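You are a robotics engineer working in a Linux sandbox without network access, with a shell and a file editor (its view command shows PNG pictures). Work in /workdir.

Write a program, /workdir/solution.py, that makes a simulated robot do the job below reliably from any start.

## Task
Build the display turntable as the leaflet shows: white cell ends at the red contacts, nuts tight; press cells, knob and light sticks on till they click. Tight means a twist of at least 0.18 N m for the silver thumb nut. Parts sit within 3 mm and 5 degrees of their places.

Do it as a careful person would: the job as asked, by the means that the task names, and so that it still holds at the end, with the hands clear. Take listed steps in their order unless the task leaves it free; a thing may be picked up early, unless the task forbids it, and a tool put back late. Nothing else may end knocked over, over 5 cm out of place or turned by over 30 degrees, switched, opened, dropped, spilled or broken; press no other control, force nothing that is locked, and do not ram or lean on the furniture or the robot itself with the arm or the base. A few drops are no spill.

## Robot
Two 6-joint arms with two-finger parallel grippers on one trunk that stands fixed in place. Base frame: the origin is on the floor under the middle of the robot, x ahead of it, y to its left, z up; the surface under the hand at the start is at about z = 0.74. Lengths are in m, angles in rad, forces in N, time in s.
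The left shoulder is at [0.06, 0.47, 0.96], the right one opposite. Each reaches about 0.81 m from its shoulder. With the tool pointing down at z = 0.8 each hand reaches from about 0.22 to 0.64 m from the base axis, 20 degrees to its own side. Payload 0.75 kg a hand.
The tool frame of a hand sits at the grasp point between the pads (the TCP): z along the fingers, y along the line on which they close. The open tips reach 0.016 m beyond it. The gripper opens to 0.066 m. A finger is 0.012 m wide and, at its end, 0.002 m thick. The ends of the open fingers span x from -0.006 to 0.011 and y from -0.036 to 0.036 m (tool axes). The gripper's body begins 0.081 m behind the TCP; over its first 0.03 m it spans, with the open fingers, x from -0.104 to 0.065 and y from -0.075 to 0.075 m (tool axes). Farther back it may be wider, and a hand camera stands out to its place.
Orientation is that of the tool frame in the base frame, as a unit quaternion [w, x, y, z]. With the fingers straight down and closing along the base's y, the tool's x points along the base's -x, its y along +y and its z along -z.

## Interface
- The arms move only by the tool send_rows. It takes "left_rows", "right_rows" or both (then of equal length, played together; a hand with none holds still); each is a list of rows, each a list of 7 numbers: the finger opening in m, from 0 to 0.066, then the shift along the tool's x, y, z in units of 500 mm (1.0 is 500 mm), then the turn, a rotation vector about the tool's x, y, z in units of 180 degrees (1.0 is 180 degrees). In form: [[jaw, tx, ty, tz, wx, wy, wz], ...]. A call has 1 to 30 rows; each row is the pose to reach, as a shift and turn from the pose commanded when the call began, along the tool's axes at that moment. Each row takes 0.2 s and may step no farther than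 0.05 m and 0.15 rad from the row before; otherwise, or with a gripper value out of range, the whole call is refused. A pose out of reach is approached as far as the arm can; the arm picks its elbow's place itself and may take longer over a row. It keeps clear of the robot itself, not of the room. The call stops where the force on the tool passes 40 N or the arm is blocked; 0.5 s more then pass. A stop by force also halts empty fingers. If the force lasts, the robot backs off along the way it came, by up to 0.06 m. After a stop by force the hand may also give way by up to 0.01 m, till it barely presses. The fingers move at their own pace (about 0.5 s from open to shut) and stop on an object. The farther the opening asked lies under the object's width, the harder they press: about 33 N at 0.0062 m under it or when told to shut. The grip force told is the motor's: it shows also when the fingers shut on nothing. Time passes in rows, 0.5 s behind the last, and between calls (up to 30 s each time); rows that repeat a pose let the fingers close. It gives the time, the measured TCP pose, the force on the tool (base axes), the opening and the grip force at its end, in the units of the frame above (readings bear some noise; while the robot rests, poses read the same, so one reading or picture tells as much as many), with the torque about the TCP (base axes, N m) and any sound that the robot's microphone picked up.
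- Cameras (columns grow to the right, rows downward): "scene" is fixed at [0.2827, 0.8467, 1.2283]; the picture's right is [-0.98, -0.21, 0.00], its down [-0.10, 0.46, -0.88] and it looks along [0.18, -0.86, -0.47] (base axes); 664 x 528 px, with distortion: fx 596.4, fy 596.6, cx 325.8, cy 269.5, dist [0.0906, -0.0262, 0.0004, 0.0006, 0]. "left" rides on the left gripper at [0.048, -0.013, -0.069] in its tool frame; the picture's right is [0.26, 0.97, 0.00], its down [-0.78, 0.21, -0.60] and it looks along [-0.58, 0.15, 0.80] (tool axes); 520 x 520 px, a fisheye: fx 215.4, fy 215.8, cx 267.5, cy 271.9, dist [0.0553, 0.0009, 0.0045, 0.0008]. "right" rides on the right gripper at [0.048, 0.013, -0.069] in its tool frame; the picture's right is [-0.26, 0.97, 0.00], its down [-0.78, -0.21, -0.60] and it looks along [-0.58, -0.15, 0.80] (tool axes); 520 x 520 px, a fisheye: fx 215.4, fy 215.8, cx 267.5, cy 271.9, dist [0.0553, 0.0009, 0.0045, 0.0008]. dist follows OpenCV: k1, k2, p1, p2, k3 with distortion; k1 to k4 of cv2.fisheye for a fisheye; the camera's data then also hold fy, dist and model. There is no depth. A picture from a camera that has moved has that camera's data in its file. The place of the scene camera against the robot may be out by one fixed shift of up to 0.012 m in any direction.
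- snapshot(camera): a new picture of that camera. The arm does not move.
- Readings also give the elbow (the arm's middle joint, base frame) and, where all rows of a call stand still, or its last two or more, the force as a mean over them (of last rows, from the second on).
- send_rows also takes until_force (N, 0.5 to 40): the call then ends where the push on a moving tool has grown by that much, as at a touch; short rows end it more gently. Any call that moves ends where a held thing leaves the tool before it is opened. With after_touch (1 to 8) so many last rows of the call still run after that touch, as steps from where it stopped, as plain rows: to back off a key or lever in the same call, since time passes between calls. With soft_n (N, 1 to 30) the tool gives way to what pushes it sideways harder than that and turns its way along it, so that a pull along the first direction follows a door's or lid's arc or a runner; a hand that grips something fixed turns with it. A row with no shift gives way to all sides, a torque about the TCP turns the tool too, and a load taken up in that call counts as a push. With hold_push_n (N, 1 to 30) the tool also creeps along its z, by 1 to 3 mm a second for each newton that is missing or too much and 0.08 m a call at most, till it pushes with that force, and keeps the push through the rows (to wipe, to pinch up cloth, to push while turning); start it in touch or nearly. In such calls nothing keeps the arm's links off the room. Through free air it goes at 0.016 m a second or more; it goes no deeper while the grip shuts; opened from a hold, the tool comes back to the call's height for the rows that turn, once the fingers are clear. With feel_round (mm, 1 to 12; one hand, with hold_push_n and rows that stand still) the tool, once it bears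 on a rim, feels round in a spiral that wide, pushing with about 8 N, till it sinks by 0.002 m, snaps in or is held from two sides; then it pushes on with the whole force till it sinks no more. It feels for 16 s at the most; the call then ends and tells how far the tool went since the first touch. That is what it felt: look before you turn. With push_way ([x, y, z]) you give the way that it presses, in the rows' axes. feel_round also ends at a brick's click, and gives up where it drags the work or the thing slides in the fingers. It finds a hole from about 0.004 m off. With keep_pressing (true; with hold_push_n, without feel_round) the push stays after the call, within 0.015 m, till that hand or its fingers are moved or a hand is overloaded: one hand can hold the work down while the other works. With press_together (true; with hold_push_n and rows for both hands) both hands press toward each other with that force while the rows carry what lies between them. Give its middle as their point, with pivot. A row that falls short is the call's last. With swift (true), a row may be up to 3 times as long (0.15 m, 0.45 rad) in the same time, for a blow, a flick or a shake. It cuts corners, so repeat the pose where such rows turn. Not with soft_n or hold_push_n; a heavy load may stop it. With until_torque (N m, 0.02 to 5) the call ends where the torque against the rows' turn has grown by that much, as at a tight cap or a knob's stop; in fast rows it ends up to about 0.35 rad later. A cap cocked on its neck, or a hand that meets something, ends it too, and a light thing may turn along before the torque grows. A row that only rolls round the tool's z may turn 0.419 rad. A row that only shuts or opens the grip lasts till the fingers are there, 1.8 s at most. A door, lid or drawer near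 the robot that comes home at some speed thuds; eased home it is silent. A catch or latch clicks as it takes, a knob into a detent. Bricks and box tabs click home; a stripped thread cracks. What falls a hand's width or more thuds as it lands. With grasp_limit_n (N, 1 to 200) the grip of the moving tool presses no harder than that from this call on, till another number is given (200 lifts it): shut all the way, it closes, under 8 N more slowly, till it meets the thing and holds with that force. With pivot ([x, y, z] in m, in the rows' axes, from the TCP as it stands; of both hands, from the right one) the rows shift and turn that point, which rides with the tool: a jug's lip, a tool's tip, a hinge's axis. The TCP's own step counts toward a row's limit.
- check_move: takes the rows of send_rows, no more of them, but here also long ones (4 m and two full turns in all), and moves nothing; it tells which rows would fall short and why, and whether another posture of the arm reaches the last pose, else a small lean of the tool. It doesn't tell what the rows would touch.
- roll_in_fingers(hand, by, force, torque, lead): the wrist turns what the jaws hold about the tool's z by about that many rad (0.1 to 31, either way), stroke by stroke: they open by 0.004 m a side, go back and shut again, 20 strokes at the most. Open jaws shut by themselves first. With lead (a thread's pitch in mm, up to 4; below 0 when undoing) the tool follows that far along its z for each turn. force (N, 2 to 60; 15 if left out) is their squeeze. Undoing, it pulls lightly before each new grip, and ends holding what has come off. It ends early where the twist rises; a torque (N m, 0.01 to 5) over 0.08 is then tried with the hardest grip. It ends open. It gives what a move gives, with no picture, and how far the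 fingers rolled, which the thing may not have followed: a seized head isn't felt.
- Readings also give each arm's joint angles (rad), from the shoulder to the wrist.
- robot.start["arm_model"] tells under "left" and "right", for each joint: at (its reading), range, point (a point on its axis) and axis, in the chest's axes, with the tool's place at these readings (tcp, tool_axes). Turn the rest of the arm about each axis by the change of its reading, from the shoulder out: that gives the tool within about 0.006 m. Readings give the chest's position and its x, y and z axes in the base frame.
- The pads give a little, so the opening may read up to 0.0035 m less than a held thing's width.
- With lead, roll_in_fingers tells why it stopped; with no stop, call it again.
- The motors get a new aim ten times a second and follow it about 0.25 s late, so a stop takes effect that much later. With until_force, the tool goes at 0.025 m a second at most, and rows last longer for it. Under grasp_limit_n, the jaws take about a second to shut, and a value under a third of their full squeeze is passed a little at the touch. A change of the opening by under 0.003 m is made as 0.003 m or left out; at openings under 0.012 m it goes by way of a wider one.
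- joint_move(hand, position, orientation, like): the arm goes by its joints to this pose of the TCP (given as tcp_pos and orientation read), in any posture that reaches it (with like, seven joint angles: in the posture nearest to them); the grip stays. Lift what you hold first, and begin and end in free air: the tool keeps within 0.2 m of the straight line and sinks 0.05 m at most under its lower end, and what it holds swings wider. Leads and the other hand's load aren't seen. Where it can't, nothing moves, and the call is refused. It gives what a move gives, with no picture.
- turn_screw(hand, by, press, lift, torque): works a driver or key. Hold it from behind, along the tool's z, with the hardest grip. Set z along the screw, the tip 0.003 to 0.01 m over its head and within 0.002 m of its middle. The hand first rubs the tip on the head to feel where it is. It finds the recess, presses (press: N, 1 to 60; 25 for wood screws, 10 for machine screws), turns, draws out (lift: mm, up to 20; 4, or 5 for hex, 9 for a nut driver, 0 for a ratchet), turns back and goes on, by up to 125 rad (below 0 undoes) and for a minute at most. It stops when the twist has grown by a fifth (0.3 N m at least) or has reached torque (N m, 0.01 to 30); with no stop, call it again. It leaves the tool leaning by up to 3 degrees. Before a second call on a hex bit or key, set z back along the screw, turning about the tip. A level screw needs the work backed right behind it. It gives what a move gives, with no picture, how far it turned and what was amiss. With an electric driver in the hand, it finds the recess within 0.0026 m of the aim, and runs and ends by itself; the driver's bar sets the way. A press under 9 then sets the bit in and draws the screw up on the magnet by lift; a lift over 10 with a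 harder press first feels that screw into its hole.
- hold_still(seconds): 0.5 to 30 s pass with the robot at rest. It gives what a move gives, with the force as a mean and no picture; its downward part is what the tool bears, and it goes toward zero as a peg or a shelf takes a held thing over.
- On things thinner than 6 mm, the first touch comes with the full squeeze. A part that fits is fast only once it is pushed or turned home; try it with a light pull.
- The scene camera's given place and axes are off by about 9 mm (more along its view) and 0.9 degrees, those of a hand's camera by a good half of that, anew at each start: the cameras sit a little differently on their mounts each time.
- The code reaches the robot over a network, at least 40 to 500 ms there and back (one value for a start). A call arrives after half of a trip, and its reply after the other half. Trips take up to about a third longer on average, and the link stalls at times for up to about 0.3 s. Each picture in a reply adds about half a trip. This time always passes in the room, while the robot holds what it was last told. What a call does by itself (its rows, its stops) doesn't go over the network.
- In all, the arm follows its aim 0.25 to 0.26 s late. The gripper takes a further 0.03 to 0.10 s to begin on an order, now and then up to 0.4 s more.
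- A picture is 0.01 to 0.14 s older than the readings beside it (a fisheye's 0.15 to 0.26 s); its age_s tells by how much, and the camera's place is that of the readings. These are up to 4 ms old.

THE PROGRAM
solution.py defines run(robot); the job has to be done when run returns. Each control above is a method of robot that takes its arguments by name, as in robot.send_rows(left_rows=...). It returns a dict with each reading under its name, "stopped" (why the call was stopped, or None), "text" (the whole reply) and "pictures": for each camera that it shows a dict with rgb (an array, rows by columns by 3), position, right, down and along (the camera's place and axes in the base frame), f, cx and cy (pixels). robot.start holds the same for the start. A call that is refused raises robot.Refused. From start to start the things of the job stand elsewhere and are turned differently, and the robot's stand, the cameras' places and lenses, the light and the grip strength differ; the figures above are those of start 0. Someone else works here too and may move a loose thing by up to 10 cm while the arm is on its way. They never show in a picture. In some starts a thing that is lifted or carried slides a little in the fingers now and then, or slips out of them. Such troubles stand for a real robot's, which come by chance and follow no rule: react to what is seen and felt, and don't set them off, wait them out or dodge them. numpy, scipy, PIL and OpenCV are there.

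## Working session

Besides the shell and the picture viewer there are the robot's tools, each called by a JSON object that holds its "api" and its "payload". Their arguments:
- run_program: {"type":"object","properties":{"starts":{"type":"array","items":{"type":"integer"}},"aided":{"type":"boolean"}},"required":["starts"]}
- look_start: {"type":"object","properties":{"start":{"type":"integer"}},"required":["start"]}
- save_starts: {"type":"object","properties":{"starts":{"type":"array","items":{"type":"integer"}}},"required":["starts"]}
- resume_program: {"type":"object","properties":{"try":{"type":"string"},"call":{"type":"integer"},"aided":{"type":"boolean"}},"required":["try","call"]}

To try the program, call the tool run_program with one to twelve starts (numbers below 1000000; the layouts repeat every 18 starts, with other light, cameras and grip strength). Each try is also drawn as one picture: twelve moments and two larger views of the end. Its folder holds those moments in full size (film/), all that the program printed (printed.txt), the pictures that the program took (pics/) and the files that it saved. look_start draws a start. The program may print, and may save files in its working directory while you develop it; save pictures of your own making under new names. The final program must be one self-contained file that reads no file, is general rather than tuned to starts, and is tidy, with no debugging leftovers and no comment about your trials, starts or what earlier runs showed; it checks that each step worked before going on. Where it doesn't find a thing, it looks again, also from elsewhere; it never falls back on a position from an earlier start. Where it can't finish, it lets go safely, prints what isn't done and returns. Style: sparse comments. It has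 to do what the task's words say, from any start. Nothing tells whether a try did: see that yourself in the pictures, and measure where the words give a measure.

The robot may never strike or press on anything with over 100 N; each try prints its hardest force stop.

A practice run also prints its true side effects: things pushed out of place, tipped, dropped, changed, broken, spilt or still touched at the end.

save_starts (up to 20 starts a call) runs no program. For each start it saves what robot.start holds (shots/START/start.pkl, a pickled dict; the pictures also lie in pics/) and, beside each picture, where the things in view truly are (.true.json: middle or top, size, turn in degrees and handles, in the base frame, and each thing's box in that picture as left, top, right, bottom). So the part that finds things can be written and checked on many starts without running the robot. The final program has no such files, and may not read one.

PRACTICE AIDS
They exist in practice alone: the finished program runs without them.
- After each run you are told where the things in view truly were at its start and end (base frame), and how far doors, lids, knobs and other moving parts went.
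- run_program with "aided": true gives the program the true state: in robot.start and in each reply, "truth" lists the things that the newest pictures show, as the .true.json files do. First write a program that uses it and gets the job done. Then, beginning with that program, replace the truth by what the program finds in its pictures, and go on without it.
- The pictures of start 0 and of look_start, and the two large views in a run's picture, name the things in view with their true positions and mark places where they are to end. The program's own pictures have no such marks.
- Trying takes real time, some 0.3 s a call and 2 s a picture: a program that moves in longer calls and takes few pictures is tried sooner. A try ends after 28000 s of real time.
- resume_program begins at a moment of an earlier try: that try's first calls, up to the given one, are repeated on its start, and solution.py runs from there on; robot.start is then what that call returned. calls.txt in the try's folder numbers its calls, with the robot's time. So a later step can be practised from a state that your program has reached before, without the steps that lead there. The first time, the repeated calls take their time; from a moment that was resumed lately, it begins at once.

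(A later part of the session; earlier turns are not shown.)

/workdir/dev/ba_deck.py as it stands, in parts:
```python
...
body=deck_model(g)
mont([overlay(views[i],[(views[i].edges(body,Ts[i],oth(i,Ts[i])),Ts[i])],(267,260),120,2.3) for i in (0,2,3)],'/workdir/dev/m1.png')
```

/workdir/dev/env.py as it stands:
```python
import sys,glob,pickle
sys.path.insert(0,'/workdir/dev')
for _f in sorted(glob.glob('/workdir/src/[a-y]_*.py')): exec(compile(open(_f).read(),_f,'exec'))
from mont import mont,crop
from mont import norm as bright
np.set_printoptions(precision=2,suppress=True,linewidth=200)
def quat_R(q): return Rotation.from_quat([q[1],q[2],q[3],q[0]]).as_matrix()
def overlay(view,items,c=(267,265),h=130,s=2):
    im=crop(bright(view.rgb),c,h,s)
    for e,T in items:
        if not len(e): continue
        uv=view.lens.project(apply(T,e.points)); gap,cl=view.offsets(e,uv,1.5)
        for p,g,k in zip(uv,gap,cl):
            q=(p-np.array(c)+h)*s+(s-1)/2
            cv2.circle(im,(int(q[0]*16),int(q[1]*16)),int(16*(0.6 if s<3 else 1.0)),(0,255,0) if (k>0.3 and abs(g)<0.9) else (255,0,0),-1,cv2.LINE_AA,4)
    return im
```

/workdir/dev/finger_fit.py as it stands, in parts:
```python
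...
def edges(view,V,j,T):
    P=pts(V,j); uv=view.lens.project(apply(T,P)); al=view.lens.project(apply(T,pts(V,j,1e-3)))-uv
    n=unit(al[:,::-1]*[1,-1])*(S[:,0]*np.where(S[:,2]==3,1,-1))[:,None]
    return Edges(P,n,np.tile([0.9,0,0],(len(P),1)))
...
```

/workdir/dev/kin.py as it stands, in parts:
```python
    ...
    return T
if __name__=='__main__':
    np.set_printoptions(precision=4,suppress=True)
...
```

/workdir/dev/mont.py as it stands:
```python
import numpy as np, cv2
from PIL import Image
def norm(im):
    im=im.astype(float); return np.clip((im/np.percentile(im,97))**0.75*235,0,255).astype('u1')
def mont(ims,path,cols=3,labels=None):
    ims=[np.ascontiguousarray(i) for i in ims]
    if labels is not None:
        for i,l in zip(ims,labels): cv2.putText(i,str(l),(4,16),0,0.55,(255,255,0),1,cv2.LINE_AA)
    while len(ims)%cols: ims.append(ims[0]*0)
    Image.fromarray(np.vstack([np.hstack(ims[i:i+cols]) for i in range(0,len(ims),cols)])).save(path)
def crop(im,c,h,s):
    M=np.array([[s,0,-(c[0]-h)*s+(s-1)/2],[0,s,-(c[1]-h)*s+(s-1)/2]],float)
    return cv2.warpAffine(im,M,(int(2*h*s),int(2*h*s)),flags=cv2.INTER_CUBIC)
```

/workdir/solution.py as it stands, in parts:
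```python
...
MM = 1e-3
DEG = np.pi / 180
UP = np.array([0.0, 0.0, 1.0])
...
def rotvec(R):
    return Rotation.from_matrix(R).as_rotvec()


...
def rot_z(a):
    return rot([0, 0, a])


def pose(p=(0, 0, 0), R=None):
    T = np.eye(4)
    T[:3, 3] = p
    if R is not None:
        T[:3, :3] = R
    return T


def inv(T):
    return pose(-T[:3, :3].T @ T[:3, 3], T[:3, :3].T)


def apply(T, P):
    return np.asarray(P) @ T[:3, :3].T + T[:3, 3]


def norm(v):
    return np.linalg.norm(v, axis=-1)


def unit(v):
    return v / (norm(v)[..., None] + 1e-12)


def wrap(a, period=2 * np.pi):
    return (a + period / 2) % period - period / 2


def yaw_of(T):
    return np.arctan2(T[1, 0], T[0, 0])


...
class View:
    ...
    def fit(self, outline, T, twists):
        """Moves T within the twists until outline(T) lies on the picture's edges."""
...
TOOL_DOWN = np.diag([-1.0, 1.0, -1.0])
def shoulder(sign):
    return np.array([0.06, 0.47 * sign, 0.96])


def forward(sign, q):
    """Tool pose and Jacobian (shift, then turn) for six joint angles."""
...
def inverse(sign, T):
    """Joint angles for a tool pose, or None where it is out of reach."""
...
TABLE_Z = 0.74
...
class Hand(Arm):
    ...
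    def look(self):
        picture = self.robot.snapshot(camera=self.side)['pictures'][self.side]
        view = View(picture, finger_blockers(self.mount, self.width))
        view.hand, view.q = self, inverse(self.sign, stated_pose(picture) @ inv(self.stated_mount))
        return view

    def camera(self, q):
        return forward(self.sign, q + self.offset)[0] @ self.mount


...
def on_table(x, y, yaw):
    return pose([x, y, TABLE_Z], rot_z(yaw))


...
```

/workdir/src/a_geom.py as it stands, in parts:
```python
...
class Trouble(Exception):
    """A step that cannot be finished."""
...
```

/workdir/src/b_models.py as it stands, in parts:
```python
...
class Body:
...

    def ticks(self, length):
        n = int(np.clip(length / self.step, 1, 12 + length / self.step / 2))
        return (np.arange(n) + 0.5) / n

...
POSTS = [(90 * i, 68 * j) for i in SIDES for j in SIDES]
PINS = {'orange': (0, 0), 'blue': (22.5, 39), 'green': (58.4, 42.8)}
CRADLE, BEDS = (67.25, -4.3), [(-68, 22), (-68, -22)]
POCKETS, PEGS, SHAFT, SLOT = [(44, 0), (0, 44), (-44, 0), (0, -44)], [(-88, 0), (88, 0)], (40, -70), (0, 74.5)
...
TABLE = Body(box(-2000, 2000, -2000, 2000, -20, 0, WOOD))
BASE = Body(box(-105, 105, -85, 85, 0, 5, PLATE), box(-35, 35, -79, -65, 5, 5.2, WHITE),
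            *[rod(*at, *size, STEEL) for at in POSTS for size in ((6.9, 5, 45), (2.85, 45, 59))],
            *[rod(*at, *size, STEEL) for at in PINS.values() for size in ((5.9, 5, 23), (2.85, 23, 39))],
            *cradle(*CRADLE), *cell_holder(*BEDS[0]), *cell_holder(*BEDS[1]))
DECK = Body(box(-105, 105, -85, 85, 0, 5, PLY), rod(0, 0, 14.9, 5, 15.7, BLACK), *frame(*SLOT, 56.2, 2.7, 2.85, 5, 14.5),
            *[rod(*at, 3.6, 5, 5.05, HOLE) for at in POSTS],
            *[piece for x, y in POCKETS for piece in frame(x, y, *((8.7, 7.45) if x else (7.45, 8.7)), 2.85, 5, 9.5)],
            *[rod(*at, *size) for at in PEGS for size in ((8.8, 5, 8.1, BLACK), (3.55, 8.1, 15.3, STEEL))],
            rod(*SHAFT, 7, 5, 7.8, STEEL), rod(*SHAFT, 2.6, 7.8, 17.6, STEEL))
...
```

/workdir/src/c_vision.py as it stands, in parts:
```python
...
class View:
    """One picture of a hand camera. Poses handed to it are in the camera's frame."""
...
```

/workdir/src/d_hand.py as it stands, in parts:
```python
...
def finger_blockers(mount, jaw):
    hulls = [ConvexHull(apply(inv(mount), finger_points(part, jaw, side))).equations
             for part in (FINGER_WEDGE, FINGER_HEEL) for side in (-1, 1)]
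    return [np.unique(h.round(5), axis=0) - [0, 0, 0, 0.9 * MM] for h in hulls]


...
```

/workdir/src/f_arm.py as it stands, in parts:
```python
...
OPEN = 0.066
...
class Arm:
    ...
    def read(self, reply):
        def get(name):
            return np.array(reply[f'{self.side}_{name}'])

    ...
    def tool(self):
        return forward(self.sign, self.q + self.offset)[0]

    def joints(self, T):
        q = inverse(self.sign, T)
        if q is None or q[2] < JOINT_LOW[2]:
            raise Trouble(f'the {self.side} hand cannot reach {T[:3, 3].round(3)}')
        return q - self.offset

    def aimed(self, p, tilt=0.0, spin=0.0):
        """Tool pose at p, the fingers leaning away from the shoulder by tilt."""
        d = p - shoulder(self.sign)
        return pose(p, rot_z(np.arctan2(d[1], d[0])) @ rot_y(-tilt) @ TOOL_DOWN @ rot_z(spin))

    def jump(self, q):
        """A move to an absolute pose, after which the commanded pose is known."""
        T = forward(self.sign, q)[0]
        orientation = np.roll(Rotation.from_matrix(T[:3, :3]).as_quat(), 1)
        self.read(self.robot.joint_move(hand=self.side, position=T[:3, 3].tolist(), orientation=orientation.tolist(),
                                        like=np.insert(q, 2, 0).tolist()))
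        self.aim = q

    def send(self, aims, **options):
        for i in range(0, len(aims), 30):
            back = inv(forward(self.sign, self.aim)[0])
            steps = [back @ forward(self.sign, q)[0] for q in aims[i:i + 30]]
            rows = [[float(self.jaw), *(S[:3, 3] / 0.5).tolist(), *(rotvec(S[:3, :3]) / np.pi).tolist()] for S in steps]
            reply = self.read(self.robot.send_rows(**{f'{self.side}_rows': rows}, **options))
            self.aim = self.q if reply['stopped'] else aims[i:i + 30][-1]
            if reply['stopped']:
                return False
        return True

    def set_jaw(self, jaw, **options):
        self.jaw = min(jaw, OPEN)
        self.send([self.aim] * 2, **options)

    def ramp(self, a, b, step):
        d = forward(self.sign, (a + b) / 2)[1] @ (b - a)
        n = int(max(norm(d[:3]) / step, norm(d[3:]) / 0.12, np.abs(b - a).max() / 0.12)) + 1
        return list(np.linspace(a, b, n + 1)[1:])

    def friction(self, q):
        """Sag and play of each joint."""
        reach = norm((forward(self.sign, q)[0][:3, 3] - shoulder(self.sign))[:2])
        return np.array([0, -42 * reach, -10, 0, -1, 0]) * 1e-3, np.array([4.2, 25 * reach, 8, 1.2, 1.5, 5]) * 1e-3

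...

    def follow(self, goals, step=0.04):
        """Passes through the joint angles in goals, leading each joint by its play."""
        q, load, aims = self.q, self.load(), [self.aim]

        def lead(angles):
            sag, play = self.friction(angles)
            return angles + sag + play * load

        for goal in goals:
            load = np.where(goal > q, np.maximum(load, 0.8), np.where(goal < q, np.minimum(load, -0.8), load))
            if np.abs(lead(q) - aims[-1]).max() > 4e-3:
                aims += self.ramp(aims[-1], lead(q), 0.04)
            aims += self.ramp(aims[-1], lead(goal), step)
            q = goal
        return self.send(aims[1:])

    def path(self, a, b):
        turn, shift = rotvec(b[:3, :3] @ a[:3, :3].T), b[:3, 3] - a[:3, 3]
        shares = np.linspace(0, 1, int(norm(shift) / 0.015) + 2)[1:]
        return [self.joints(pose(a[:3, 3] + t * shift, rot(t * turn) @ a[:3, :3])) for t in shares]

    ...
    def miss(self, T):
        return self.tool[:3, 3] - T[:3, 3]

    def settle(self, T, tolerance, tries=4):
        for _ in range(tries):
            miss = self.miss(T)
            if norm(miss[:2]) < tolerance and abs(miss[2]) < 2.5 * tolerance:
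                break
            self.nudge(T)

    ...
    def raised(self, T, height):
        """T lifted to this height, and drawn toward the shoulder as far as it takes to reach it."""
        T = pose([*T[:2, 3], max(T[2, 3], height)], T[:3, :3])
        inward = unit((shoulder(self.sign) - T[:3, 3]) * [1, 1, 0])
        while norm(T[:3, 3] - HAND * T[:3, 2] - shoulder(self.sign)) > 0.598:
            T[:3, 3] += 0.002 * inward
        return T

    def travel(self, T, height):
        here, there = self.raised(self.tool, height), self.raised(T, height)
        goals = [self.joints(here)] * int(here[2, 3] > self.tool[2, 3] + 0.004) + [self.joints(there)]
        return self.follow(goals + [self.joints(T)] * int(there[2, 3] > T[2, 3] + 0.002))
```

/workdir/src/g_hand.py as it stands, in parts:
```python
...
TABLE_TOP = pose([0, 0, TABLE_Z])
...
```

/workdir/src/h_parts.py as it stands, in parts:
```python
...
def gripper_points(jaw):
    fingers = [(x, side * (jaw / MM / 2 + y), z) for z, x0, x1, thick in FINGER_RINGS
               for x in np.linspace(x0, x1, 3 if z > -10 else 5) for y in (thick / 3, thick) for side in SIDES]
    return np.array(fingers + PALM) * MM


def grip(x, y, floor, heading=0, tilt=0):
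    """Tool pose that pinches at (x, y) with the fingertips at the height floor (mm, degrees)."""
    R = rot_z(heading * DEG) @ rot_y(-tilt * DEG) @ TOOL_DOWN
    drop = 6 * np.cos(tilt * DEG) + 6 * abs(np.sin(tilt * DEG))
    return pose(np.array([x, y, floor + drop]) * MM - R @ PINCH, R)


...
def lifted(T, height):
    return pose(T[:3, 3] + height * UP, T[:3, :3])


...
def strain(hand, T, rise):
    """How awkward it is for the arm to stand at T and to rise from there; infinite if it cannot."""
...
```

```bash
cd /workdir && python3 - <<'E'
import re
p='src/f_arm.py'; s=open(p).read()
a=s.index("    def send(self"); b=s.index("    def set_jaw")
s=s[:a]+'''    def rows(self, aims):
        back = inv(forward(self.sign, self.aim)[0])
        steps = [back @ forward(self.sign, q)[0] for q in aims]
        return [[float(self.jaw), *(S[:3, 3] / 0.5).tolist(), *(rotvec(S[:3, :3]) / np.pi).tolist()] for S in steps]

    def send(self, aims, **options):
        return play({self: aims}, **options)

'''+s[b:]
a=s.index("    def follow(self"); b=s.index("    def path(self")
s=s[:a]+'''    def leads(self, goals):
        """For each of the joint angles in goals, the aims at the start and at the end of the way there."""
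        q, load = self.q, self.load()
        for goal in goals:
            load = np.where(goal > q, np.maximum(load, 0.8), np.where(goal < q, np.minimum(load, -0.8), load))
            yield [at + sag + play * load for at in (q, goal) for sag, play in [self.friction(at)]]
            q = goal

    def plan(self, goals, step=0.04):
        aims = [self.aim]
        for start, end in self.leads(goals):
            if np.abs(start - aims[-1]).max() > 6e-3:
                aims += self.ramp(aims[-1], start, 0.04)
            aims += self.ramp(aims[-1], end, step)
        return aims[1:]

    def follow(self, goals, step=0.04):
        return self.send(self.plan(goals, step))

'''+s[b:]
a=s.index("    def travel(self")
s=s[:a]+'''    def route(self, T, height):
        """Joint angles on the way up to this height, across and down to T."""
        start = self.tool
        here, there = self.raised(start, height), self.raised(T, height)
        a, b = self.joints(here), self.joints(there)
        count = int(max(norm(there[:3, 3] - here[:3, 3]) / 0.1, np.abs(b - a).max() / 0.5)) + 2
        across = [pose(here[:3, 3] + t * (there - here)[:3, 3], forward(self.sign, a + t * (b - a) + self.offset)[0][:3, :3])
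                  for t in np.linspace(0, 1, count)[1:-1]]
        return ([a] * int(here[2, 3] > start[2, 3] + 0.004) + [self.joints(self.raised(at, 0)) for at in across] + [b]
                + [self.joints(T)] * int(there[2, 3] > T[2, 3] + 0.002))


def play(plans, **options):
    """Sends each arm through its aims, all at once; false if the robot stopped."""
    count = max(len(aims) for aims in plans.values())
    for first in range(0, count, 30):
        chunk = {arm: [aims[min(i, len(aims) - 1)] for i in range(first, min(first + 30, count))] for arm, aims in plans.items()}
        reply = next(iter(plans)).robot.send_rows(**{f'{arm.side}_rows': arm.rows(aims) for arm, aims in chunk.items()}, **options)
        for arm, aims in chunk.items():
            arm.read(reply)
            arm.aim = arm.q if reply['stopped'] else aims[-1]
        if reply['stopped']:
            return False
    return True
'''
open(p,'w').write(s)

p='src/b_models.py'; s=open(p).read()
s=s.replace('''    def ticks(self, length):''','''    def corners(self):
        lo, hi = self.lo.min(0), self.hi.max(0)
        return np.array([(x, y, z) for x in (lo[0], hi[0]) for y in (lo[1], hi[1]) for z in (lo[2], hi[2])])

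    def ticks(self, length):''')
open(p,'w').write(s)
E
cat > src/i_rig.py <<'E'


# ---------------------------------------------------------------- the turntable

DECK_SEAT = pose([0, 0, 45 * MM])


def seat(x, y, z, yaw=0.0, lay=np.eye(4)):
    return pose(np.array([x, y, z]) * MM, rot_z(yaw)) @ lay


STEPS = [('motor', seat(*CRADLE, 5, np.pi / 2)), *[('cell', seat(*at, 22, 0, LYING)) for at in BEDS],
         *[(gear, seat(*at, 23)) for gear, at in PINS.items()], ('deck', DECK_SEAT),
         *[('nut', seat(*at, 50)) for at in POSTS],
         *[('wheel', seat(x, y, 57, np.arctan2(y, x), LYING)) for x, y in POCKETS],
         ('knob', seat(*SHAFT, 52.8)), ('platter', seat(0, 0, 64)), *[('stick', seat(*at, 53.1)) for at in PEGS],
         ('backdrop', seat(*SLOT, 50))]


class Rig:
    """The base and what has been built on it."""

    def __init__(self, T):
        self.T, self.built = T, []

    def has(self, kind):
        return any(name == kind for name, _ in self.built)

    def scene(self, T=None):
        T = self.T if T is None else T
        return [(BASE, T)] + [(PARTS[name].body, T @ at) for name, at in self.built]

    def see(self, view, shift=3.0, turn=1.5, others=()):
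        """Refits the pose from a view; returns the fit."""
        body, at = (DECK, DECK_SEAT) if self.has('deck') else (BASE, np.eye(4))
        rest = [item for item in self.scene() if item[0] is not body]
        found = locate(view, body, self.T @ at, [shift, shift, 2], [0.6, 0.6, turn], [*rest, *others])
        if found.score > 0.4:
            self.T = found.T @ inv(at)
        return found
E
cat > src/j_job.py <<'E'


# ---------------------------------------------------------------- the job

CALIBRATION_VIEWS = [(-0.1, 0, 0.17, 0, 0), (-0.02, 0, 0.13, 0.55, 0), (-0.06, 0.04, 0.15, 0.1, 1.6),
                     (-0.06, -0.04, 0.15, 0.3, -1.6), (-0.2, 0, 0.17, 0.7, 0), (-0.08, 0, 0.12, 0, 0.3)]


def reaching(hand, p, tilt=0.0, spin=0.0):
    """Tool pose at p that leans no more than it must."""
    for lean in np.arange(tilt, 1.1, 0.02):
        T = hand.aimed(p, lean, spin)
        q = inverse(hand.sign, T)
        if q is not None and q[2] > 0.6:
            return T
    return hand.raised(T, 0)


class Job:
    def __init__(self, robot):
        self.robot, self.hands = robot, {side: Hand(robot, side) for side in ('left', 'right')}
        self.rig, self.loose, self.groups, self.held, self.spot = None, [], [], None, None

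    def scene(self):
        return self.rig.scene() + [(PARTS[name].body, T) for name, T in self.loose]

    def park(self, *hands):
        play({hand: hand.plan(self.route(hand, hand.aimed(np.array([0.3, 0.4 * hand.sign, 0.95])))) for hand in hands})

    def route(self, hand, T):
        """The way to T, just high enough to pass over everything."""
        load = np.array([[0, 0, 0.018]])
        if self.held and self.held[0] is hand:
            load = np.vstack([load, apply(inv(self.held[2]), self.held[1].body.corners())])
        load = np.vstack([load @ at[:3, :3].T for at in (hand.tool, T)])
        line, top = np.linspace(hand.tool[:2, 3], T[:2, 3], 20), TABLE_Z + 0.035
        for body, at in self.scene():
            corners = apply(at, body.corners())
            middle = corners[:, :2].mean(0)
            if norm(line - middle).min() < norm(corners[:, :2] - middle).max() + norm(load[:, :2]).max() + 0.04:
                top = max(top, corners[:, 2].max())
        return hand.route(T, top + 0.018 - load[:, 2].min())

    def travel(self, hand, T):
        return hand.follow(self.route(hand, T))

    def calibrate(self):
        group = []
        for hand in self.hands.values():
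            out = unit((self.rig.T[:3, 3] - shoulder(hand.sign)) * [1, 1, 0])
            for along, across, height, tilt, spin in CALIBRATION_VIEWS:
                p = self.rig.T[:3, 3] + along * out + across * np.cross(UP, out) + height * UP
                self.travel(hand, reaching(hand, p, tilt, spin))
                view = hand.look()
                found = locate(view, BASE, self.rig.T, 9, 2.5)
                found = locate(view, BASE, found.T, 3, 1.5)
                if found.score > 0.5:
                    group.append((view, found))
            self.park(hand)
        self.groups.append(group)
        self.rig.T, miss = calibrate(self.hands.values(), self.groups)
        note('calibrated', len(group), miss, self.rig.T[:2, 3], yaw_of(self.rig.T) / DEG)

    # ---- moving the base

    def handle(self, hand, spot, poses, least):
        """Tool poses that keep hold of an upright spot on the base through its poses, or None."""
        x, y, floor, width = spot
        points = gripper_points(width * MM + 0.014)
        for tilt in range(least, 42, 3):
            places = [apply(T, np.array([x, y, 0]) * MM) for T in poses]
            headings = [yaw_of(hand.aimed(p) @ pose(R=TOOL_DOWN)) / DEG for p in places]
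            tools = [pose(p) @ grip(0, 0, floor, heading, tilt) for p, heading in zip(places, headings)]
            if max(strain(hand, T, 0.03) for T in tools) < 5:
                return tools

    def haul(self, holds, poses):
        """Slides the base through poses with each hand of holds on its spot."""
        least = 24 if len(holds) > 1 else 0
        for hand, spot in holds.items():
            hand.jaw = OPEN
            self.travel(hand, hand.raised(self.handle(hand, spot, poses, least)[0], self.rig.T[2, 3] + 0.105))
            found = self.rig.see(hand.look())
            first = self.handle(hand, spot, [poses[0]] + poses, least)[0]
            first[:3, 3] += apply(self.rig.T, np.array([*spot[:2], 0]) * MM) - apply(poses[0], np.array([*spot[:2], 0]) * MM)
            hand.jaw = spot[3] * MM + 0.014
            hand.line(lifted(first, 0.02))
            hand.line(first)
            hand.settle(first, 1.2 * MM, 2)
            note('handle', hand.side, found.score, hand.miss(first) / MM)
        for hand in holds:
            hand.jaw = 0
        play({hand: [hand.aim] * 2 for hand in holds}, grasp_limit_n=9)
        note('widths', [hand.width / MM for hand in holds])
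        paths = {hand: [hand.joints(T) for T in self.handle(hand, spot, poses, least)[1:]] for hand, spot in holds.items()}
        play({hand: [end for _, end in hand.leads(path)] for hand, path in paths.items()})
        note('hauled', [(hand.width / MM, (hand.tool - forward(hand.sign, paths[hand][-1] + hand.offset)[0])[:3, 3] / MM, hand.force) for hand in holds])
        play({hand: hand.ramp(hand.aim, hand.q + hand.friction(hand.q)[0], 0.04) for hand in holds})
        for hand, spot in holds.items():
            hand.jaw = spot[3] * MM + 0.014
        play({hand: [hand.aim] * 2 for hand in holds}, grasp_limit_n=200)
        self.rig.T = poses[-1]
        for hand in holds:
            hand.jaw = OPEN if hand.tool[2, 3] > 1 else hand.jaw
        play({hand: hand.plan(hand.path(hand.tool, hand.raised(hand.tool, self.rig.T[2, 3] + 0.115))) for hand in holds})
        for hand in holds:
            hand.jaw = OPEN
        play({hand: [hand.aim] * 2 for hand in holds})
        found = self.rig.see(next(iter(holds)).look(), 8, 6)
        note('after haul', found.score, (self.rig.T - poses[-1])[:3, 3] / MM, wrap(yaw_of(self.rig.T) - yaw_of(poses[-1])) / DEG)

    def glide(self, place, turn):
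        start, yaw = self.rig.T[:2, 3], yaw_of(self.rig.T)
        count = int(max(norm(place - start) / 0.008, abs(turn) / 0.07)) + 2
        return [on_table(*(start + t * (place - start)), yaw + t * turn) for t in np.linspace(0, 1, count)]

    def drag(self):
        hand = min(self.hands.values(), key=lambda hand: norm(self.rig.T[:3, 3] - shoulder(hand.sign)))
        self.haul({hand: (0, 0, 26, 6)}, self.glide(self.spot, 0))
        self.park(hand)

    def corner(self, at):
        if any(name == 'nut' and norm(T[:2, 3] / MM - at) < 1 for name, T in self.rig.built):
            return (*at, 55, 25)
        return (*at, 51.5, 6) if self.rig.has('deck') else (*at, 35, 14)

    def turn(self, yaw):
        """Turns the base with a hand on each of two opposite corners."""
        left, right = self.hands.values()
        while abs(rest := wrap(yaw - yaw_of(self.rig.T))) > 6 * DEG:
            strokes = []
            for at in np.array(POSTS):
                angle = wrap(yaw_of(self.rig.T) + np.arctan2(at[1], at[0]) - np.pi / 2)
                if abs(angle) < 60 * DEG:
                    strokes.append((np.clip(angle + rest, -60 * DEG, 60 * DEG) - angle, at))
            stroke, at = max(strokes, key=lambda option: abs(option[0]))
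            self.haul({left: self.corner(at), right: self.corner(-at)}, self.glide(self.spot, stroke))
        self.park(left, right)
E
cat > dev/hooks.py <<'E'


# ================================================================ DEV ONLY
import pickle, time, io, os, traceback
np.set_printoptions(precision=2, suppress=True, linewidth=220)


def _fmt(a):
    if isinstance(a, (float, np.floating)):
        return f'{a:.3g}' if abs(a) < 100 else f'{a:.0f}'
    if isinstance(a, np.ndarray):
        return '[' + ' '.join(_fmt(float(x)) if abs(x) < 0.95 and a.size < 3 else f'{x:.1f}' for x in a.ravel()) + ']'
    if isinstance(a, (list, tuple)):
        return '(' + ' '.join(map(_fmt, a)) + ')'
    return str(a)


class Proxy:
    def __init__(self, robot, calls=0):
        self.robot, self.start, self.Refused, self.calls, self.t = robot, robot.start, robot.Refused, calls, 0
        self.truth = robot.start.get('truth', [])
        self.last = robot.start

    def __getattr__(self, name):
        def call(**k):
            o = getattr(self.robot, name)(**k)
            self.calls += 1
            self.t = o.get('t', self.t)
            self.last = o
            if o.get('truth'):
                self.truth = o['truth']
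            txt = o.get('text', '')
            extra = [l for l in txt.split('\n') if l and not any(l.startswith(x) for x in ('t:', 'left_', 'right_', 'chest'))]
            if name != 'snapshot' and (o.get('stopped') or any(w in txt for w in ('sound', 'short', 'click', 'thud'))):
                print(f'   #{self.calls} {name}:', ' | '.join(extra)[:260])
            return o
        return call


PROXY = [None]
LOG = []


def note(*a):
    print(f'{PROXY[0].calls}@{PROXY[0].t:.0f}', *map(_fmt, a))


_locate = locate


def locate(view, body, T, shift, turn, others=()):
    f = _locate(view, body, T, shift, turn, others)
    name = next((k for k, v in globals().items() if v is body), '?')
    LOG.append(dict(call=view.call, name=name, prior=T, T=f.T, seen=f.seen, score=f.score, count=f.count, shift=shift, turn=turn,
                    others=[(next((k for k, v in globals().items() if v is b), '?'), at) for b, at in others]))
    return f


_look = Hand.look
VIEWS = {}


def _dev_look(self):
    v = _look(self)
    v.call = PROXY[0].calls
    pic = PROXY[0].last['pictures'][self.side]
    VIEWS[v.call] = dict(side=self.side, pic={k: (cv2.imencode('.png', x)[1] if k == 'rgb' else x) for k, x in pic.items()}, q=v.q,
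                         cam=self.camera(v.q), mount=self.mount, w=self.width, truth=PROXY[0].truth)
    return v


Hand.look = _dev_look


class Pk(pickle.Pickler):
    def persistent_id(self, o):
        if isinstance(o, Proxy): return ('robot',)
        if isinstance(o, Part): return ('part', next(k for k, v in PARTS.items() if v is o))
        if isinstance(o, Body): return ('body', next(k for k, v in globals().items() if v is o))
        if isinstance(o, (Hand, Rig, Job, Fit, View, Lens)) and False: return None

    def reducer_override(self, o):
        if isinstance(o, (Hand, Rig, Job, Fit, View)):
            d = dict(o.__dict__)
            if isinstance(o, View): d = dict(hand=o.hand, q=o.q)
            return (_Name(type(o).__name__), (), d)
        return NotImplemented


def _flat(o, memo):
    if isinstance(o, Proxy): return ('@', 'robot')
    if isinstance(o, Part): return ('@', 'part', next(k for k, v in PARTS.items() if v is o))
    if isinstance(o, Body): return ('@', 'body', next(k for k, v in globals().items() if v is o))
    if isinstance(o, (Hand, Rig, Job, Fit, View)):
        if id(o) in memo: return ('@', 'ref', id(o))
        memo.add(id(o))
        d = dict(hand=o.hand, q=o.q) if isinstance(o, View) else o.__dict__
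        return ('@', 'obj', id(o), type(o).__name__, {k: _flat(v, memo) for k, v in d.items()})
    if isinstance(o, (list, tuple)): return type(o)(_flat(x, memo) for x in o)
    if isinstance(o, dict): return {k: _flat(v, memo) for k, v in o.items()}
    return o


def _unflat(o, memo):
    if isinstance(o, tuple) and len(o) > 1 and isinstance(o[0], str) and o[0] == '@':
        if o[1] == 'robot': return PROXY[0]
        if o[1] == 'part': return PARTS[o[2]]
        if o[1] == 'body': return globals()[o[2]]
        if o[1] == 'ref': return memo[o[2]]
        x = memo[o[2]] = object.__new__(globals()[o[3]])
        for k, v in o[4].items(): x.__dict__[k] = _unflat(v, memo)
        return x
    if isinstance(o, (list, tuple)): return type(o)(_unflat(x, memo) for x in o)
    if isinstance(o, dict): return {k: _unflat(v, memo) for k, v in o.items()}
    return o


def checkpoint(job, label=''):
    pickle.dump(_flat(job, set()), open(f'state_{PROXY[0].calls}.pkl', 'wb'))
    print(f'== checkpoint {PROXY[0].calls} t={PROXY[0].t:.0f} {label}')


def restore(robot, folder, call):
    PROXY[0] = Proxy(robot, call)
    job = _unflat(pickle.load(open(f'/workdir/runs/{folder}/state_{call}.pkl', 'rb')), {})
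    return job


def truths(name, truth=None):
    return [t for t in (truth or PROXY[0].truth) if t['name'] == name]


def run(robot):
    PROXY[0] = Proxy(robot)
    try:
        main(robot)
    except Exception:
        print(traceback.format_exc()[-900:])
    pickle.dump((LOG, VIEWS), open('log.pkl', 'wb'))
E
python3 - <<'E'
s=open('/workdir/dev/hooks.py').read()
a=s.index('class Pk('); b=s.index('def _flat(')
open('/workdir/dev/hooks.py','w').write(s[:a]+s[b:])
E
cat > dev/x2.py <<'E'

def begin():
    job = Job(PROXY[0]); tr = PROXY[0].start['truth']
    b = truths('turntable base', tr)[0]; job.rig = Rig(on_table(*b['centre'][:2], b['yaw'] * DEG))
    d = truths('plywood deck', tr)[0]['centre']; g = truths('green gear', tr)[0]['centre']
    x = round((d[0] - 0.505) / 0.05 - 0.1) * 0.05; y = round((d[1] - 0.315) / 0.05) * 0.05
    job.spot = np.array([max(0.28 + x + 0.09, 0.35), np.clip(0, y + 0.025 - 0.015, y + 0.025 + 0.015)])
    job.shift = np.array([x, y])
    for h in job.hands.values(): h.jump(h.joints(h.aimed(np.array([0.3, 0.4 * h.sign, 0.98]))))
    job.calibrate()
    return job

def main(robot):
    job = begin(); checkpoint(job)
    job.drag(); checkpoint(job)
    job.turn(yaw_of(job.rig.T) + 2.6); checkpoint(job)
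E
cat > dev/mk.sh <<'E'
#!/bin/bash
# mk.sh script.py : solution.py = pieces + dev hooks + script
cd /workdir; cat src/[a-y]_*.py dev/hooks.py "$@" > solution.py; python3 -c "import ast;ast.parse(open('solution.py').read())"
E
dev/mk.sh dev/x2.py
```

```text
(no output)
```

{"api": "run_program", "payload": {"starts": [1], "aided": true}}

```text
start 1: the program ran to its end; ended at 164 s after 78 calls; force stops 0; side effects: none; picture: runs/014_start1/film.png
truly, at the start (base frame, m): turntable base middle [0.556, 0.069, 0.77], turned -103.0 degrees; gear motor middle [0.485, -0.2, 0.757], turned 0.0 degrees; green gear middle [0.56, -0.122, 0.754], turned -90.0 degrees; blue gear middle [0.485, -0.122, 0.754], turned -90.0 degrees; orange gear middle [0.643, -0.122, 0.768], turned -90.0 degrees; plywood deck middle [0.555, 0.365, 0.763], turned -90.0 degrees; red wheel middle [0.39, 0.455, 0.751], turned -90.0 degrees; red wheel middle [0.39, 0.395, 0.751], turned -90.0 degrees; red wheel middle [0.39, 0.335, 0.751], turned -90.0 degrees; red wheel middle [0.39, 0.275, 0.751], turned -90.0 degrees; round platter middle [0.669, -0.299, 0.766], turned 172.0 degrees; green backdrop middle [0.673, 0.365, 0.794], turned -90.0 degrees; round cell middle [0.404, -0.155, 0.757], turned -90.0 degrees; round cell middle [0.404, -0.255, 0.757], turned -90.0 degrees; silver thumb nut middle [0.435, 0.455, 0.752], turned -90.0 degrees; silver thumb nut middle [0.435, 0.395, 0.752], turned -90.0 degrees
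truly, at the end (base frame, m): turntable base middle [0.556, 0.069, 0.77], turned -103.0 degrees; gear motor middle [0.485, -0.2, 0.757], turned 0.0 degrees; blue gear middle [0.485, -0.122, 0.754], turned -90.0 degrees; orange gear middle [0.643, -0.122, 0.768], turned -90.0 degrees; plywood deck middle [0.555, 0.365, 0.763], turned -90.0 degrees; red wheel middle [0.39, 0.455, 0.751], turned -90.0 degrees; red wheel middle [0.39, 0.395, 0.751], turned -90.0 degrees; red wheel middle [0.39, 0.335, 0.751], turned -90.0 degrees; red wheel middle [0.39, 0.275, 0.751], turned -90.0 degrees; round platter middle [0.669, -0.299, 0.766], turned 172.0 degrees; green backdrop middle [0.673, 0.365, 0.794], turned -90.0 degrees; round cell middle [0.404, -0.155, 0.757], turned -90.0 degrees; round cell middle [0.404, -0.255, 0.757], turned -90.0 degrees; silver thumb nut middle [0.435, 0.455, 0.752], turned -90.0 degrees; silver thumb nut middle [0.435, 0.395, 0.752], turned -90.0 degrees; silver thumb nut middle [0.435, 0.335, 0.752], turned -90.0 degrees
28@72 calibrated 12 0.638 [0.555 0.0795] -102
== checkpoint 28 t=72 
32@81 handle left 0.804 [-0.9 -0.1 -1.4]
33@83 widths (11.8)
   #34 send_rows: left joints allow a turn about the tool's z of: [2.967, -2.967] | stopped in row 4 (left hand): the held thing left the tool; the commanded pose is now the measured one
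34@85 hauled ((0 [106.5 16.9 -2.3] [-1.9 1.7 -0.3]))
39@91 after haul 0.0905 [0.0 0.0 0.0] 0
== checkpoint 40 t=96 
46@107 handle left 0.0495 [4.0 -1.9 11.3]
51@115 handle right 0.0396 [0.5 -0.4 -2.1]
52@118 widths (0 0)
53@124 hauled ((0 [6.1 -5.1 12.5] [-1.1 4.2 0.8]) (0 [3.9 -0.6 -3.0] [-8.0 -9.4 2.2]))
58@130 after haul 0.0473 [0.0 0.0 0.0] 0
64@140 handle left 0.0566 [3.5 -2.3 11.2]
70@149 handle right 0.0331 [0.7 -0.2 -1.1]
71@151 widths (0 0)
72@154 hauled ((0 [6.1 -6.1 12.6] [4.9 -3.7 -3.6]) (0 [2.2 0.6 -0.3] [-4.0 -3.8 1.7]))
77@160 after haul 0.0472 [0.0 0.0 0.0] 0
== checkpoint 78 t=164
```

View /workdir/runs/014_start1/film.png

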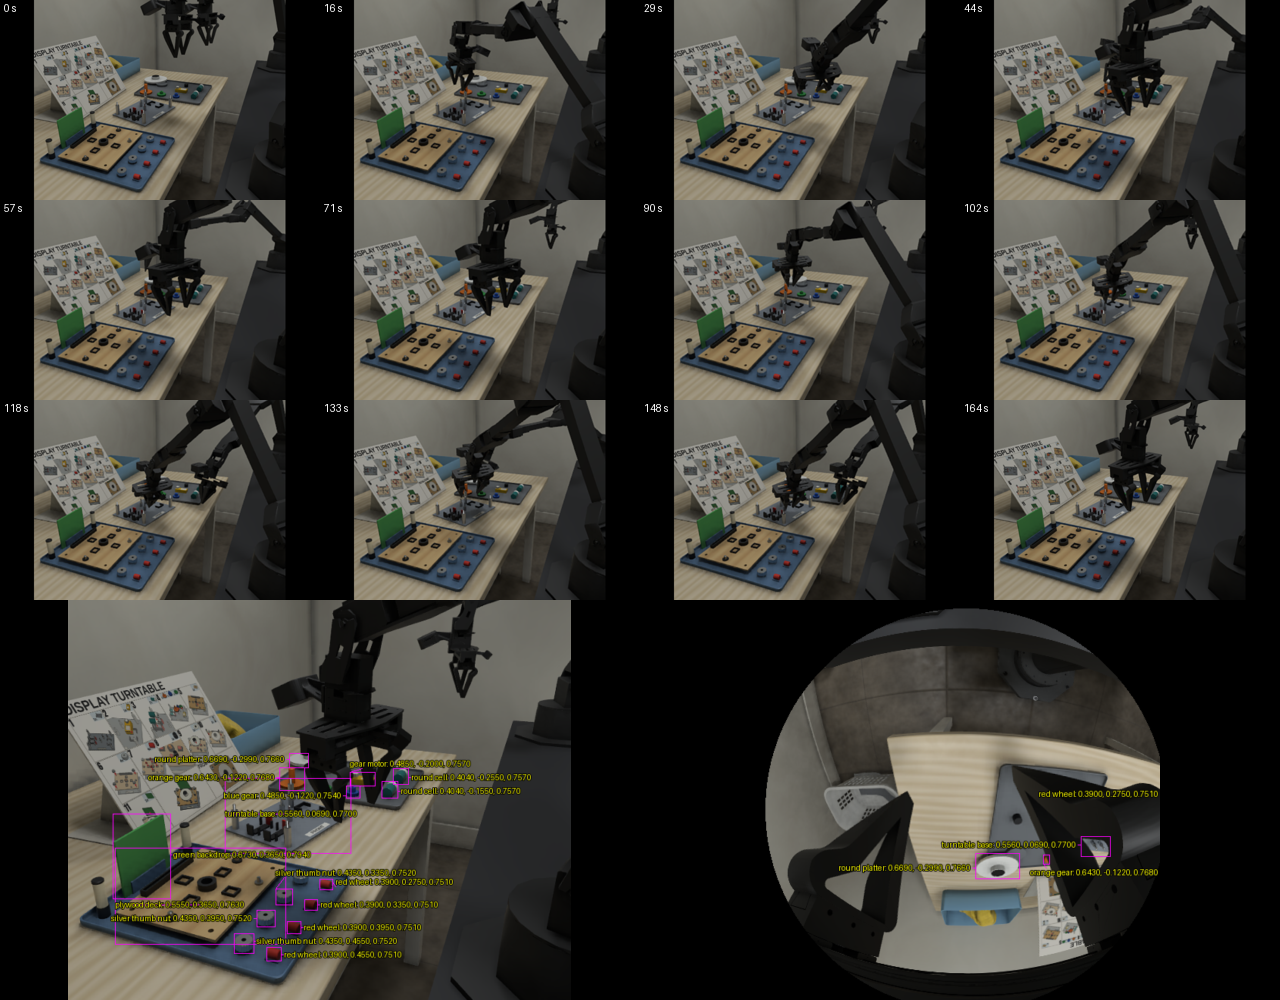

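```bash
cd /workdir && sed -n 28,42p runs/014_start1/calls.txt; ls runs/014_start1 runs/014_start1/film runs/014_start1/pics | head -80
```

```text
28 71.5 s send_rows
29 77.8 s send_rows
30 78.0 s snapshot
31 80.0 s send_rows
32 81.4 s send_rows
33 83.3 s send_rows
34 85.2 s send_rows
35 86.2 s send_rows
36 87.7 s send_rows
37 89.6 s send_rows
38 91.0 s send_rows
39 91.3 s snapshot
40 96.2 s send_rows
41 100.0 s send_rows
42 100.2 s snapshot
runs/014_start1:
calls.txt
film
film.png
log.pkl
pics
printed.txt
solution.py
state_28.pkl
state_40.pkl
state_78.pkl

runs/014_start1/film:
00_0s.png
01_16s.png
02_29s.png
03_44s.png
04_57s.png
05_71s.png
06_90s.png
07_102s.png
08_118s.png
09_133s.png
10_148s.png
11_164s.png

runs/014_start1/pics:
000_left.json
000_left.png
000_right.json
000_right.png
000_scene.json
000_scene.png
005_left.json
005_left.png
007_left.json
007_left.png
010_left.json
010_left.png
013_left.json
013_left.png
015_left.json
015_left.png
018_left.json
018_left.png
022_right.json
022_right.png
025_right.json
025_right.png
028_right.json
028_right.png
031_right.json
031_right.png
033_right.json
033_right.png
036_right.json
036_right.png
041_left.json
041_left.png
052_left.json
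052_left.png
056_left.json
056_left.png
064_right.json
064_right.png
076_left.json
076_left.png
079_left.json
079_left.png
086_right.json
086_right.png
099_left.json
099_left.png
```

```bash
cd /workdir && cat > dev/lv.py <<'E'
"""lv.py run call [call...] : overlays of the fits logged for these snapshot calls -> dev/m1.png"""
from env import *
import sys
def load(run):
    return pickle.load(open(glob.glob(f'/workdir/runs/{run}*/log.pkl')[0],'rb'))
def getview(v):
    pic=dict(v['pic']); pic['rgb']=cv2.imdecode(pic['rgb'],1)
    return View(pic,finger_blockers(v['mount'],v['w']))
def show(run,calls,h=170,s=1.6,cols=3,out='/workdir/dev/m1.png',c=(267,272),bare=False):
    LOG,V=load(run); ims=[];labs=[]
    for k in calls:
        k=max(x for x in V if x<=k); v=V[k]; view=getview(v); items=[]; lab=f'{k}'
        last={}
        for l in LOG:
            if l['call']==k: last[(l['name'],tuple((l['T'][:2,3]*40).round()))]=l
        for l in last.values():
            back=inv(v['cam'])
            oth=[(TABLE,back@TABLE_TOP)]+[(globals()[n],back@at) for n,at in l['others'] if n!='?']
            if l['name']!='?': items.append((view.edges(globals()[l['name']],l['seen'],oth),l['seen'])); lab+=f" {l['name'][:5]} {l['score']:.2f}"
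        ims.append(overlay(view,[] if bare else items,c,h,s)); labs.append(lab)
    mont(ims,out,min(cols,len(ims)),labs)
if __name__=='__main__':
    a=[x for x in sys.argv[2:] if '=' not in x]; kw={x.split('=')[0]:eval(x.split('=')[1]) for x in sys.argv[2:] if '=' in x}
    show(sys.argv[1],[int(x) for x in a],**kw)
E
cd dev && python3 lv.py 014 30 39
```

```text
(no output)
```

View /workdir/dev/m1.png

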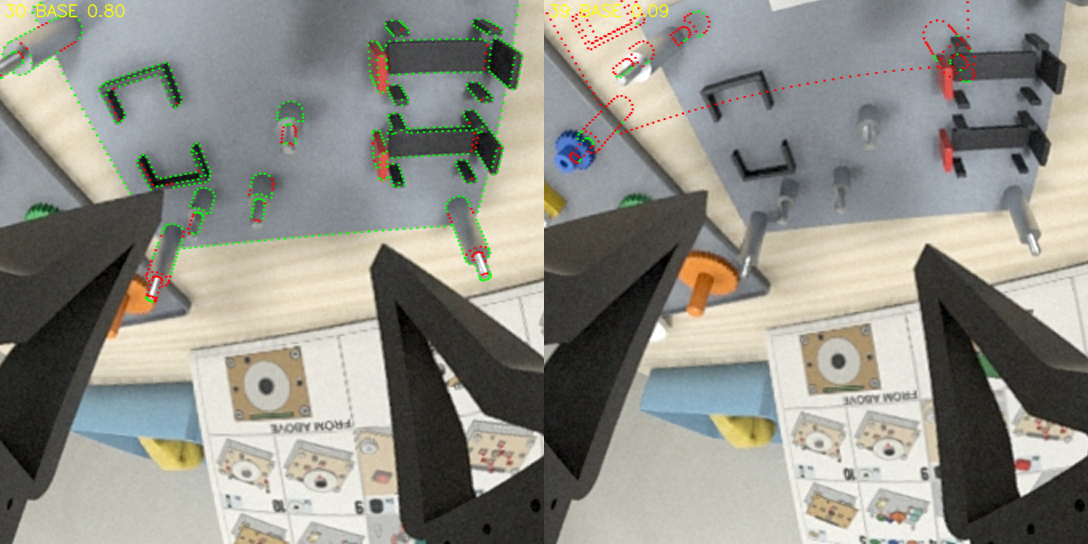

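```bash
cd /workdir && python3 - <<'E'
p='src/h_parts.py'; s=open(p).read()
s=s.replace('''    drop = 6 * np.cos(tilt * DEG) + 6 * abs(np.sin(tilt * DEG))
''','''    drop = 7 * np.cos(tilt * DEG) + max(6 * np.sin(tilt * DEG), -4 * np.sin(tilt * DEG))
''')
open(p,'w').write(s)
p='src/j_job.py'; s=open(p).read()
s=s.replace('''        for hand in holds:
            hand.jaw = 0
        play({hand: [hand.aim] * 2 for hand in holds}, grasp_limit_n=9)
''','''            hand.set_jaw(0, grasp_limit_n=220 / spot[3])
''').replace("(0, 0, 26, 6)","(0, 0, 27, 6)").replace("            note('handle', hand.side, found.score, hand.miss(first) / MM)\n","            note('handle', hand.side, found.score, hand.miss(first) / MM)\n")
open(p,'w').write(s)
E
cat > dev/x3.py <<'E'

def main(robot):
    job = restore(robot, '014_start1', 28)
    job.drag(); checkpoint(job)
    job.turn(yaw_of(job.rig.T) + 2.6); checkpoint(job)
E
dev/mk.sh dev/x3.py
```

```text
(no output)
```

{"api": "resume_program", "payload": {"try": "014_start1", "call": 28, "aided": true}}

```text
start 1: the program ran to its end; ended at 163 s after 53 calls; force stops 0; side effects: none; picture: runs/015_start1/film.png
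truly, at the start (base frame, m): turntable base middle [0.556, 0.069, 0.77], turned -103.0 degrees; gear motor middle [0.485, -0.2, 0.757], turned 0.0 degrees; green gear middle [0.56, -0.122, 0.754], turned -90.0 degrees; blue gear middle [0.485, -0.122, 0.754], turned -90.0 degrees; orange gear middle [0.643, -0.122, 0.768], turned -90.0 degrees; plywood deck middle [0.555, 0.365, 0.763], turned -90.0 degrees; red wheel middle [0.39, 0.455, 0.751], turned -90.0 degrees; red wheel middle [0.39, 0.395, 0.751], turned -90.0 degrees; red wheel middle [0.39, 0.335, 0.751], turned -90.0 degrees; red wheel middle [0.39, 0.275, 0.751], turned -90.0 degrees; round platter middle [0.669, -0.299, 0.766], turned 172.0 degrees; green backdrop middle [0.673, 0.365, 0.794], turned -90.0 degrees; round cell middle [0.404, -0.155, 0.757], turned -90.0 degrees; round cell middle [0.404, -0.255, 0.757], turned -90.0 degrees; silver thumb nut middle [0.435, 0.455, 0.752], turned -90.0 degrees; silver thumb nut middle [0.435, 0.395, 0.752], turned -90.0 degrees
truly, at the end (base frame, m): turntable base middle [0.448, 0.071, 0.77], turned -67.0 degrees; gear motor middle [0.485, -0.2, 0.757], turned 0.0 degrees; green gear middle [0.56, -0.122, 0.754], turned -90.0 degrees; blue gear middle [0.485, -0.122, 0.754], turned -90.0 degrees; orange gear middle [0.643, -0.122, 0.768], turned -90.0 degrees; plywood deck middle [0.555, 0.365, 0.763], turned -90.0 degrees; red wheel middle [0.39, 0.455, 0.751], turned -90.0 degrees; red wheel middle [0.39, 0.395, 0.751], turned -90.0 degrees; red wheel middle [0.39, 0.335, 0.751], turned -90.0 degrees; red wheel middle [0.39, 0.275, 0.751], turned -90.0 degrees; round platter middle [0.669, -0.299, 0.766], turned 172.0 degrees; green backdrop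 middle [0.673, 0.365, 0.794], turned -90.0 degrees; round cell middle [0.404, -0.155, 0.757], turned -90.0 degrees; round cell middle [0.404, -0.255, 0.757], turned -90.0 degrees; silver thumb nut middle [0.435, 0.455, 0.752], turned -90.0 degrees; silver thumb nut middle [0.435, 0.395, 0.752], turned -90.0 degrees
34@82 handle left 0.804 [-1.1 0.2 1.6]
35@83 widths (5.6)
36@87 hauled ((5.6 [31.2 23.9 2.4] [13.5 -2.7 0.4]))
41@93 after haul 0.798 [32.7 21.8 0.5] -1.76
== checkpoint 42 t=98 
46@105 handle left 0.733 [0.2 -0.5 1.0]
53@117 handle right 0.783 [-0.3 0.2 -0.7]
54@118 widths (13.6 13.6)
   #55 send_rows: left joints allow a turn about the tool's z of: [2.967, -2.967] | right joints allow a turn about the tool's z of: [2.967, -2.967] | stopped in row 14 (left hand): the held thing left the tool; the commanded pose is now the measured one
55@122 hauled ((0 [110.1 67.9 -0.3] [-1.2 0.9 -0.6]) (13.9 [-96.1 -31.2 -1.8] [1.7 0.5 0.8]))
60@128 after haul 0.0577 [0.0 0.0 0.0] 0
66@137 handle left 0.0542 [4.9 -3.8 10.0]
73@147 handle right 0.0486 [3.5 5.1 11.3]
74@150 widths (0 0)
75@152 hauled ((0 [4.2 -1.9 9.8] [3.6 -2.2 -4.3]) (0 [4.2 4.7 13.9] [-4.2 -5.0 1.5]))
80@158 after haul 0.103 [0.0 0.0 0.0] 0
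== checkpoint 81 t=162
```

```bash
cd /workdir && python3 - <<'E'
p='src/j_job.py'; s=open(p).read()
a=s.index("    def handle(self"); b=s.index("    def drag(self")
s=s[:a]+'''    def handle(self, hand, spot, poses, least):
        """The tool's pose on the base that holds an upright spot through all these poses."""
        middle = poses[len(poses) // 2]
        out = apply(middle, np.array([*spot[:2], 0]) * MM) - shoulder(hand.sign)
        heading = (np.arctan2(out[1], out[0]) - yaw_of(middle)) / DEG
        holds = [grip(*spot[:3], heading + aside, tilt) for tilt in range(least, 46, 3) for aside in (0, -15, 15, -30, 30)]
        costs = [max(strain(hand, T @ hold, 0.025) for T in poses[::3] + poses[-1:]) for hold in holds]
        if min(costs) == np.inf:
            raise Trouble('the base is out of reach')
        return holds[np.argmin(costs)]

    def glide(self, turn):
        start, yaw = self.rig.T[:2, 3], yaw_of(self.rig.T)
        count = int(max(norm(self.spot - start) / 0.008, abs(turn) / 0.06)) + 2
        return [on_table(*(start + t * (self.spot - start)), yaw + t * turn) for t in np.linspace(0, 1, count)]

    def haul(self, spots, turn):
        """Slides the base to the work spot and turns it, each hand holding its spot (x, y, floor, width)."""
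        hands, tops = list(spots), self.rig.T[2, 3] + 0.115
        holds = {hand: self.handle(hand, spot, self.glide(turn), 24 * (len(spots) - 1)) for hand, spot in spots.items()}
        for hand in hands:
            hand.jaw = OPEN
        play({hand: hand.plan(self.route(hand, hand.raised(self.rig.T @ holds[hand], tops))) for hand in hands})
        for hand, spot in spots.items():
            found = self.rig.see(hand.look())
            T = self.rig.T @ holds[hand]
            hand.jaw = spot[3] * MM + 0.014
            hand.follow(hand.path(hand.tool, lifted(T, 0.02)) + hand.path(lifted(T, 0.02), T), 0.02)
            hand.settle(T, 1.2 * MM, 2)
            hand.set_jaw(0, grasp_limit_n=min(330 / spot[3], 200))
            note('handle', hand.side, found.score, hand.miss(T) / MM, hand.width / MM, np.arccos(-T[2, 2]) / DEG)
        poses = self.glide(turn)
        holds = {hand: inv(poses[0]) @ hand.tool for hand in hands}
        lag = {hand: hand.aim - hand.q for hand in hands}
        for first in [*range(1, len(poses), 5), len(poses) - 1]:
            paths = {hand: [hand.joints(T @ holds[hand]) + lag[hand] for T in poses[first:first + 5]] for hand in hands}
            if not play({hand: hand.ramp(hand.aim, path[0], 0.015) + path[1:] for hand, path in paths.items()}):
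                break
            lag = {hand: np.clip(hand.aim - hand.q, -LAG, LAG) for hand in hands}
            note('  lag', [(hand.miss(poses[first:first + 5][-1] @ holds[hand]) / MM, lag[hand] * 1e3, hand.width / MM) for hand in hands])
        guess = hands[0].tool @ inv(holds[hands[0]])
        self.rig.T = on_table(*guess[:2, 3], yaw_of(guess))
        play({hand: hand.ramp(hand.aim, hand.q + hand.friction(hand.q)[0], 0.02) for hand in hands})
        for hand, spot in spots.items():
            hand.jaw = spot[3] * MM + 0.014
        play({hand: [hand.aim] * 2 for hand in hands}, grasp_limit_n=200)
        play({hand: hand.plan(hand.path(hand.tool, lifted(hand.tool, 0.02)) + [hand.joints(hand.raised(hand.tool, tops))]) for hand in hands})
        for hand in hands:
            hand.jaw = OPEN
        play({hand: [hand.aim] * 2 for hand in hands})
        found = self.rig.see(hands[0].look(), 8, 6)
        note('after haul', found.score, (self.rig.T - poses[-1])[:3, 3] / MM, wrap(yaw_of(self.rig.T) - yaw_of(poses[-1])) / DEG)
        if found.score < 0.4:
            raise Trouble('lost the base')

'''+s[b:]
s=s.replace("self.haul({hand: (0, 0, 27, 6)}, self.glide(self.spot, 0))","self.haul({hand: (0, 0, 27, 6)}, 0)")
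s=s.replace("self.glide(self.spot, stroke))","stroke)")
s=s.replace("CALIBRATION_VIEWS = [","LAG = np.array([0.1, 0.08, 0.06, 0.01, 0.03, 0.01])\nCALIBRATION_VIEWS = [",1)
open(p,'w').write(s)
E
dev/mk.sh dev/x3.py
```

```text
(no output)
```

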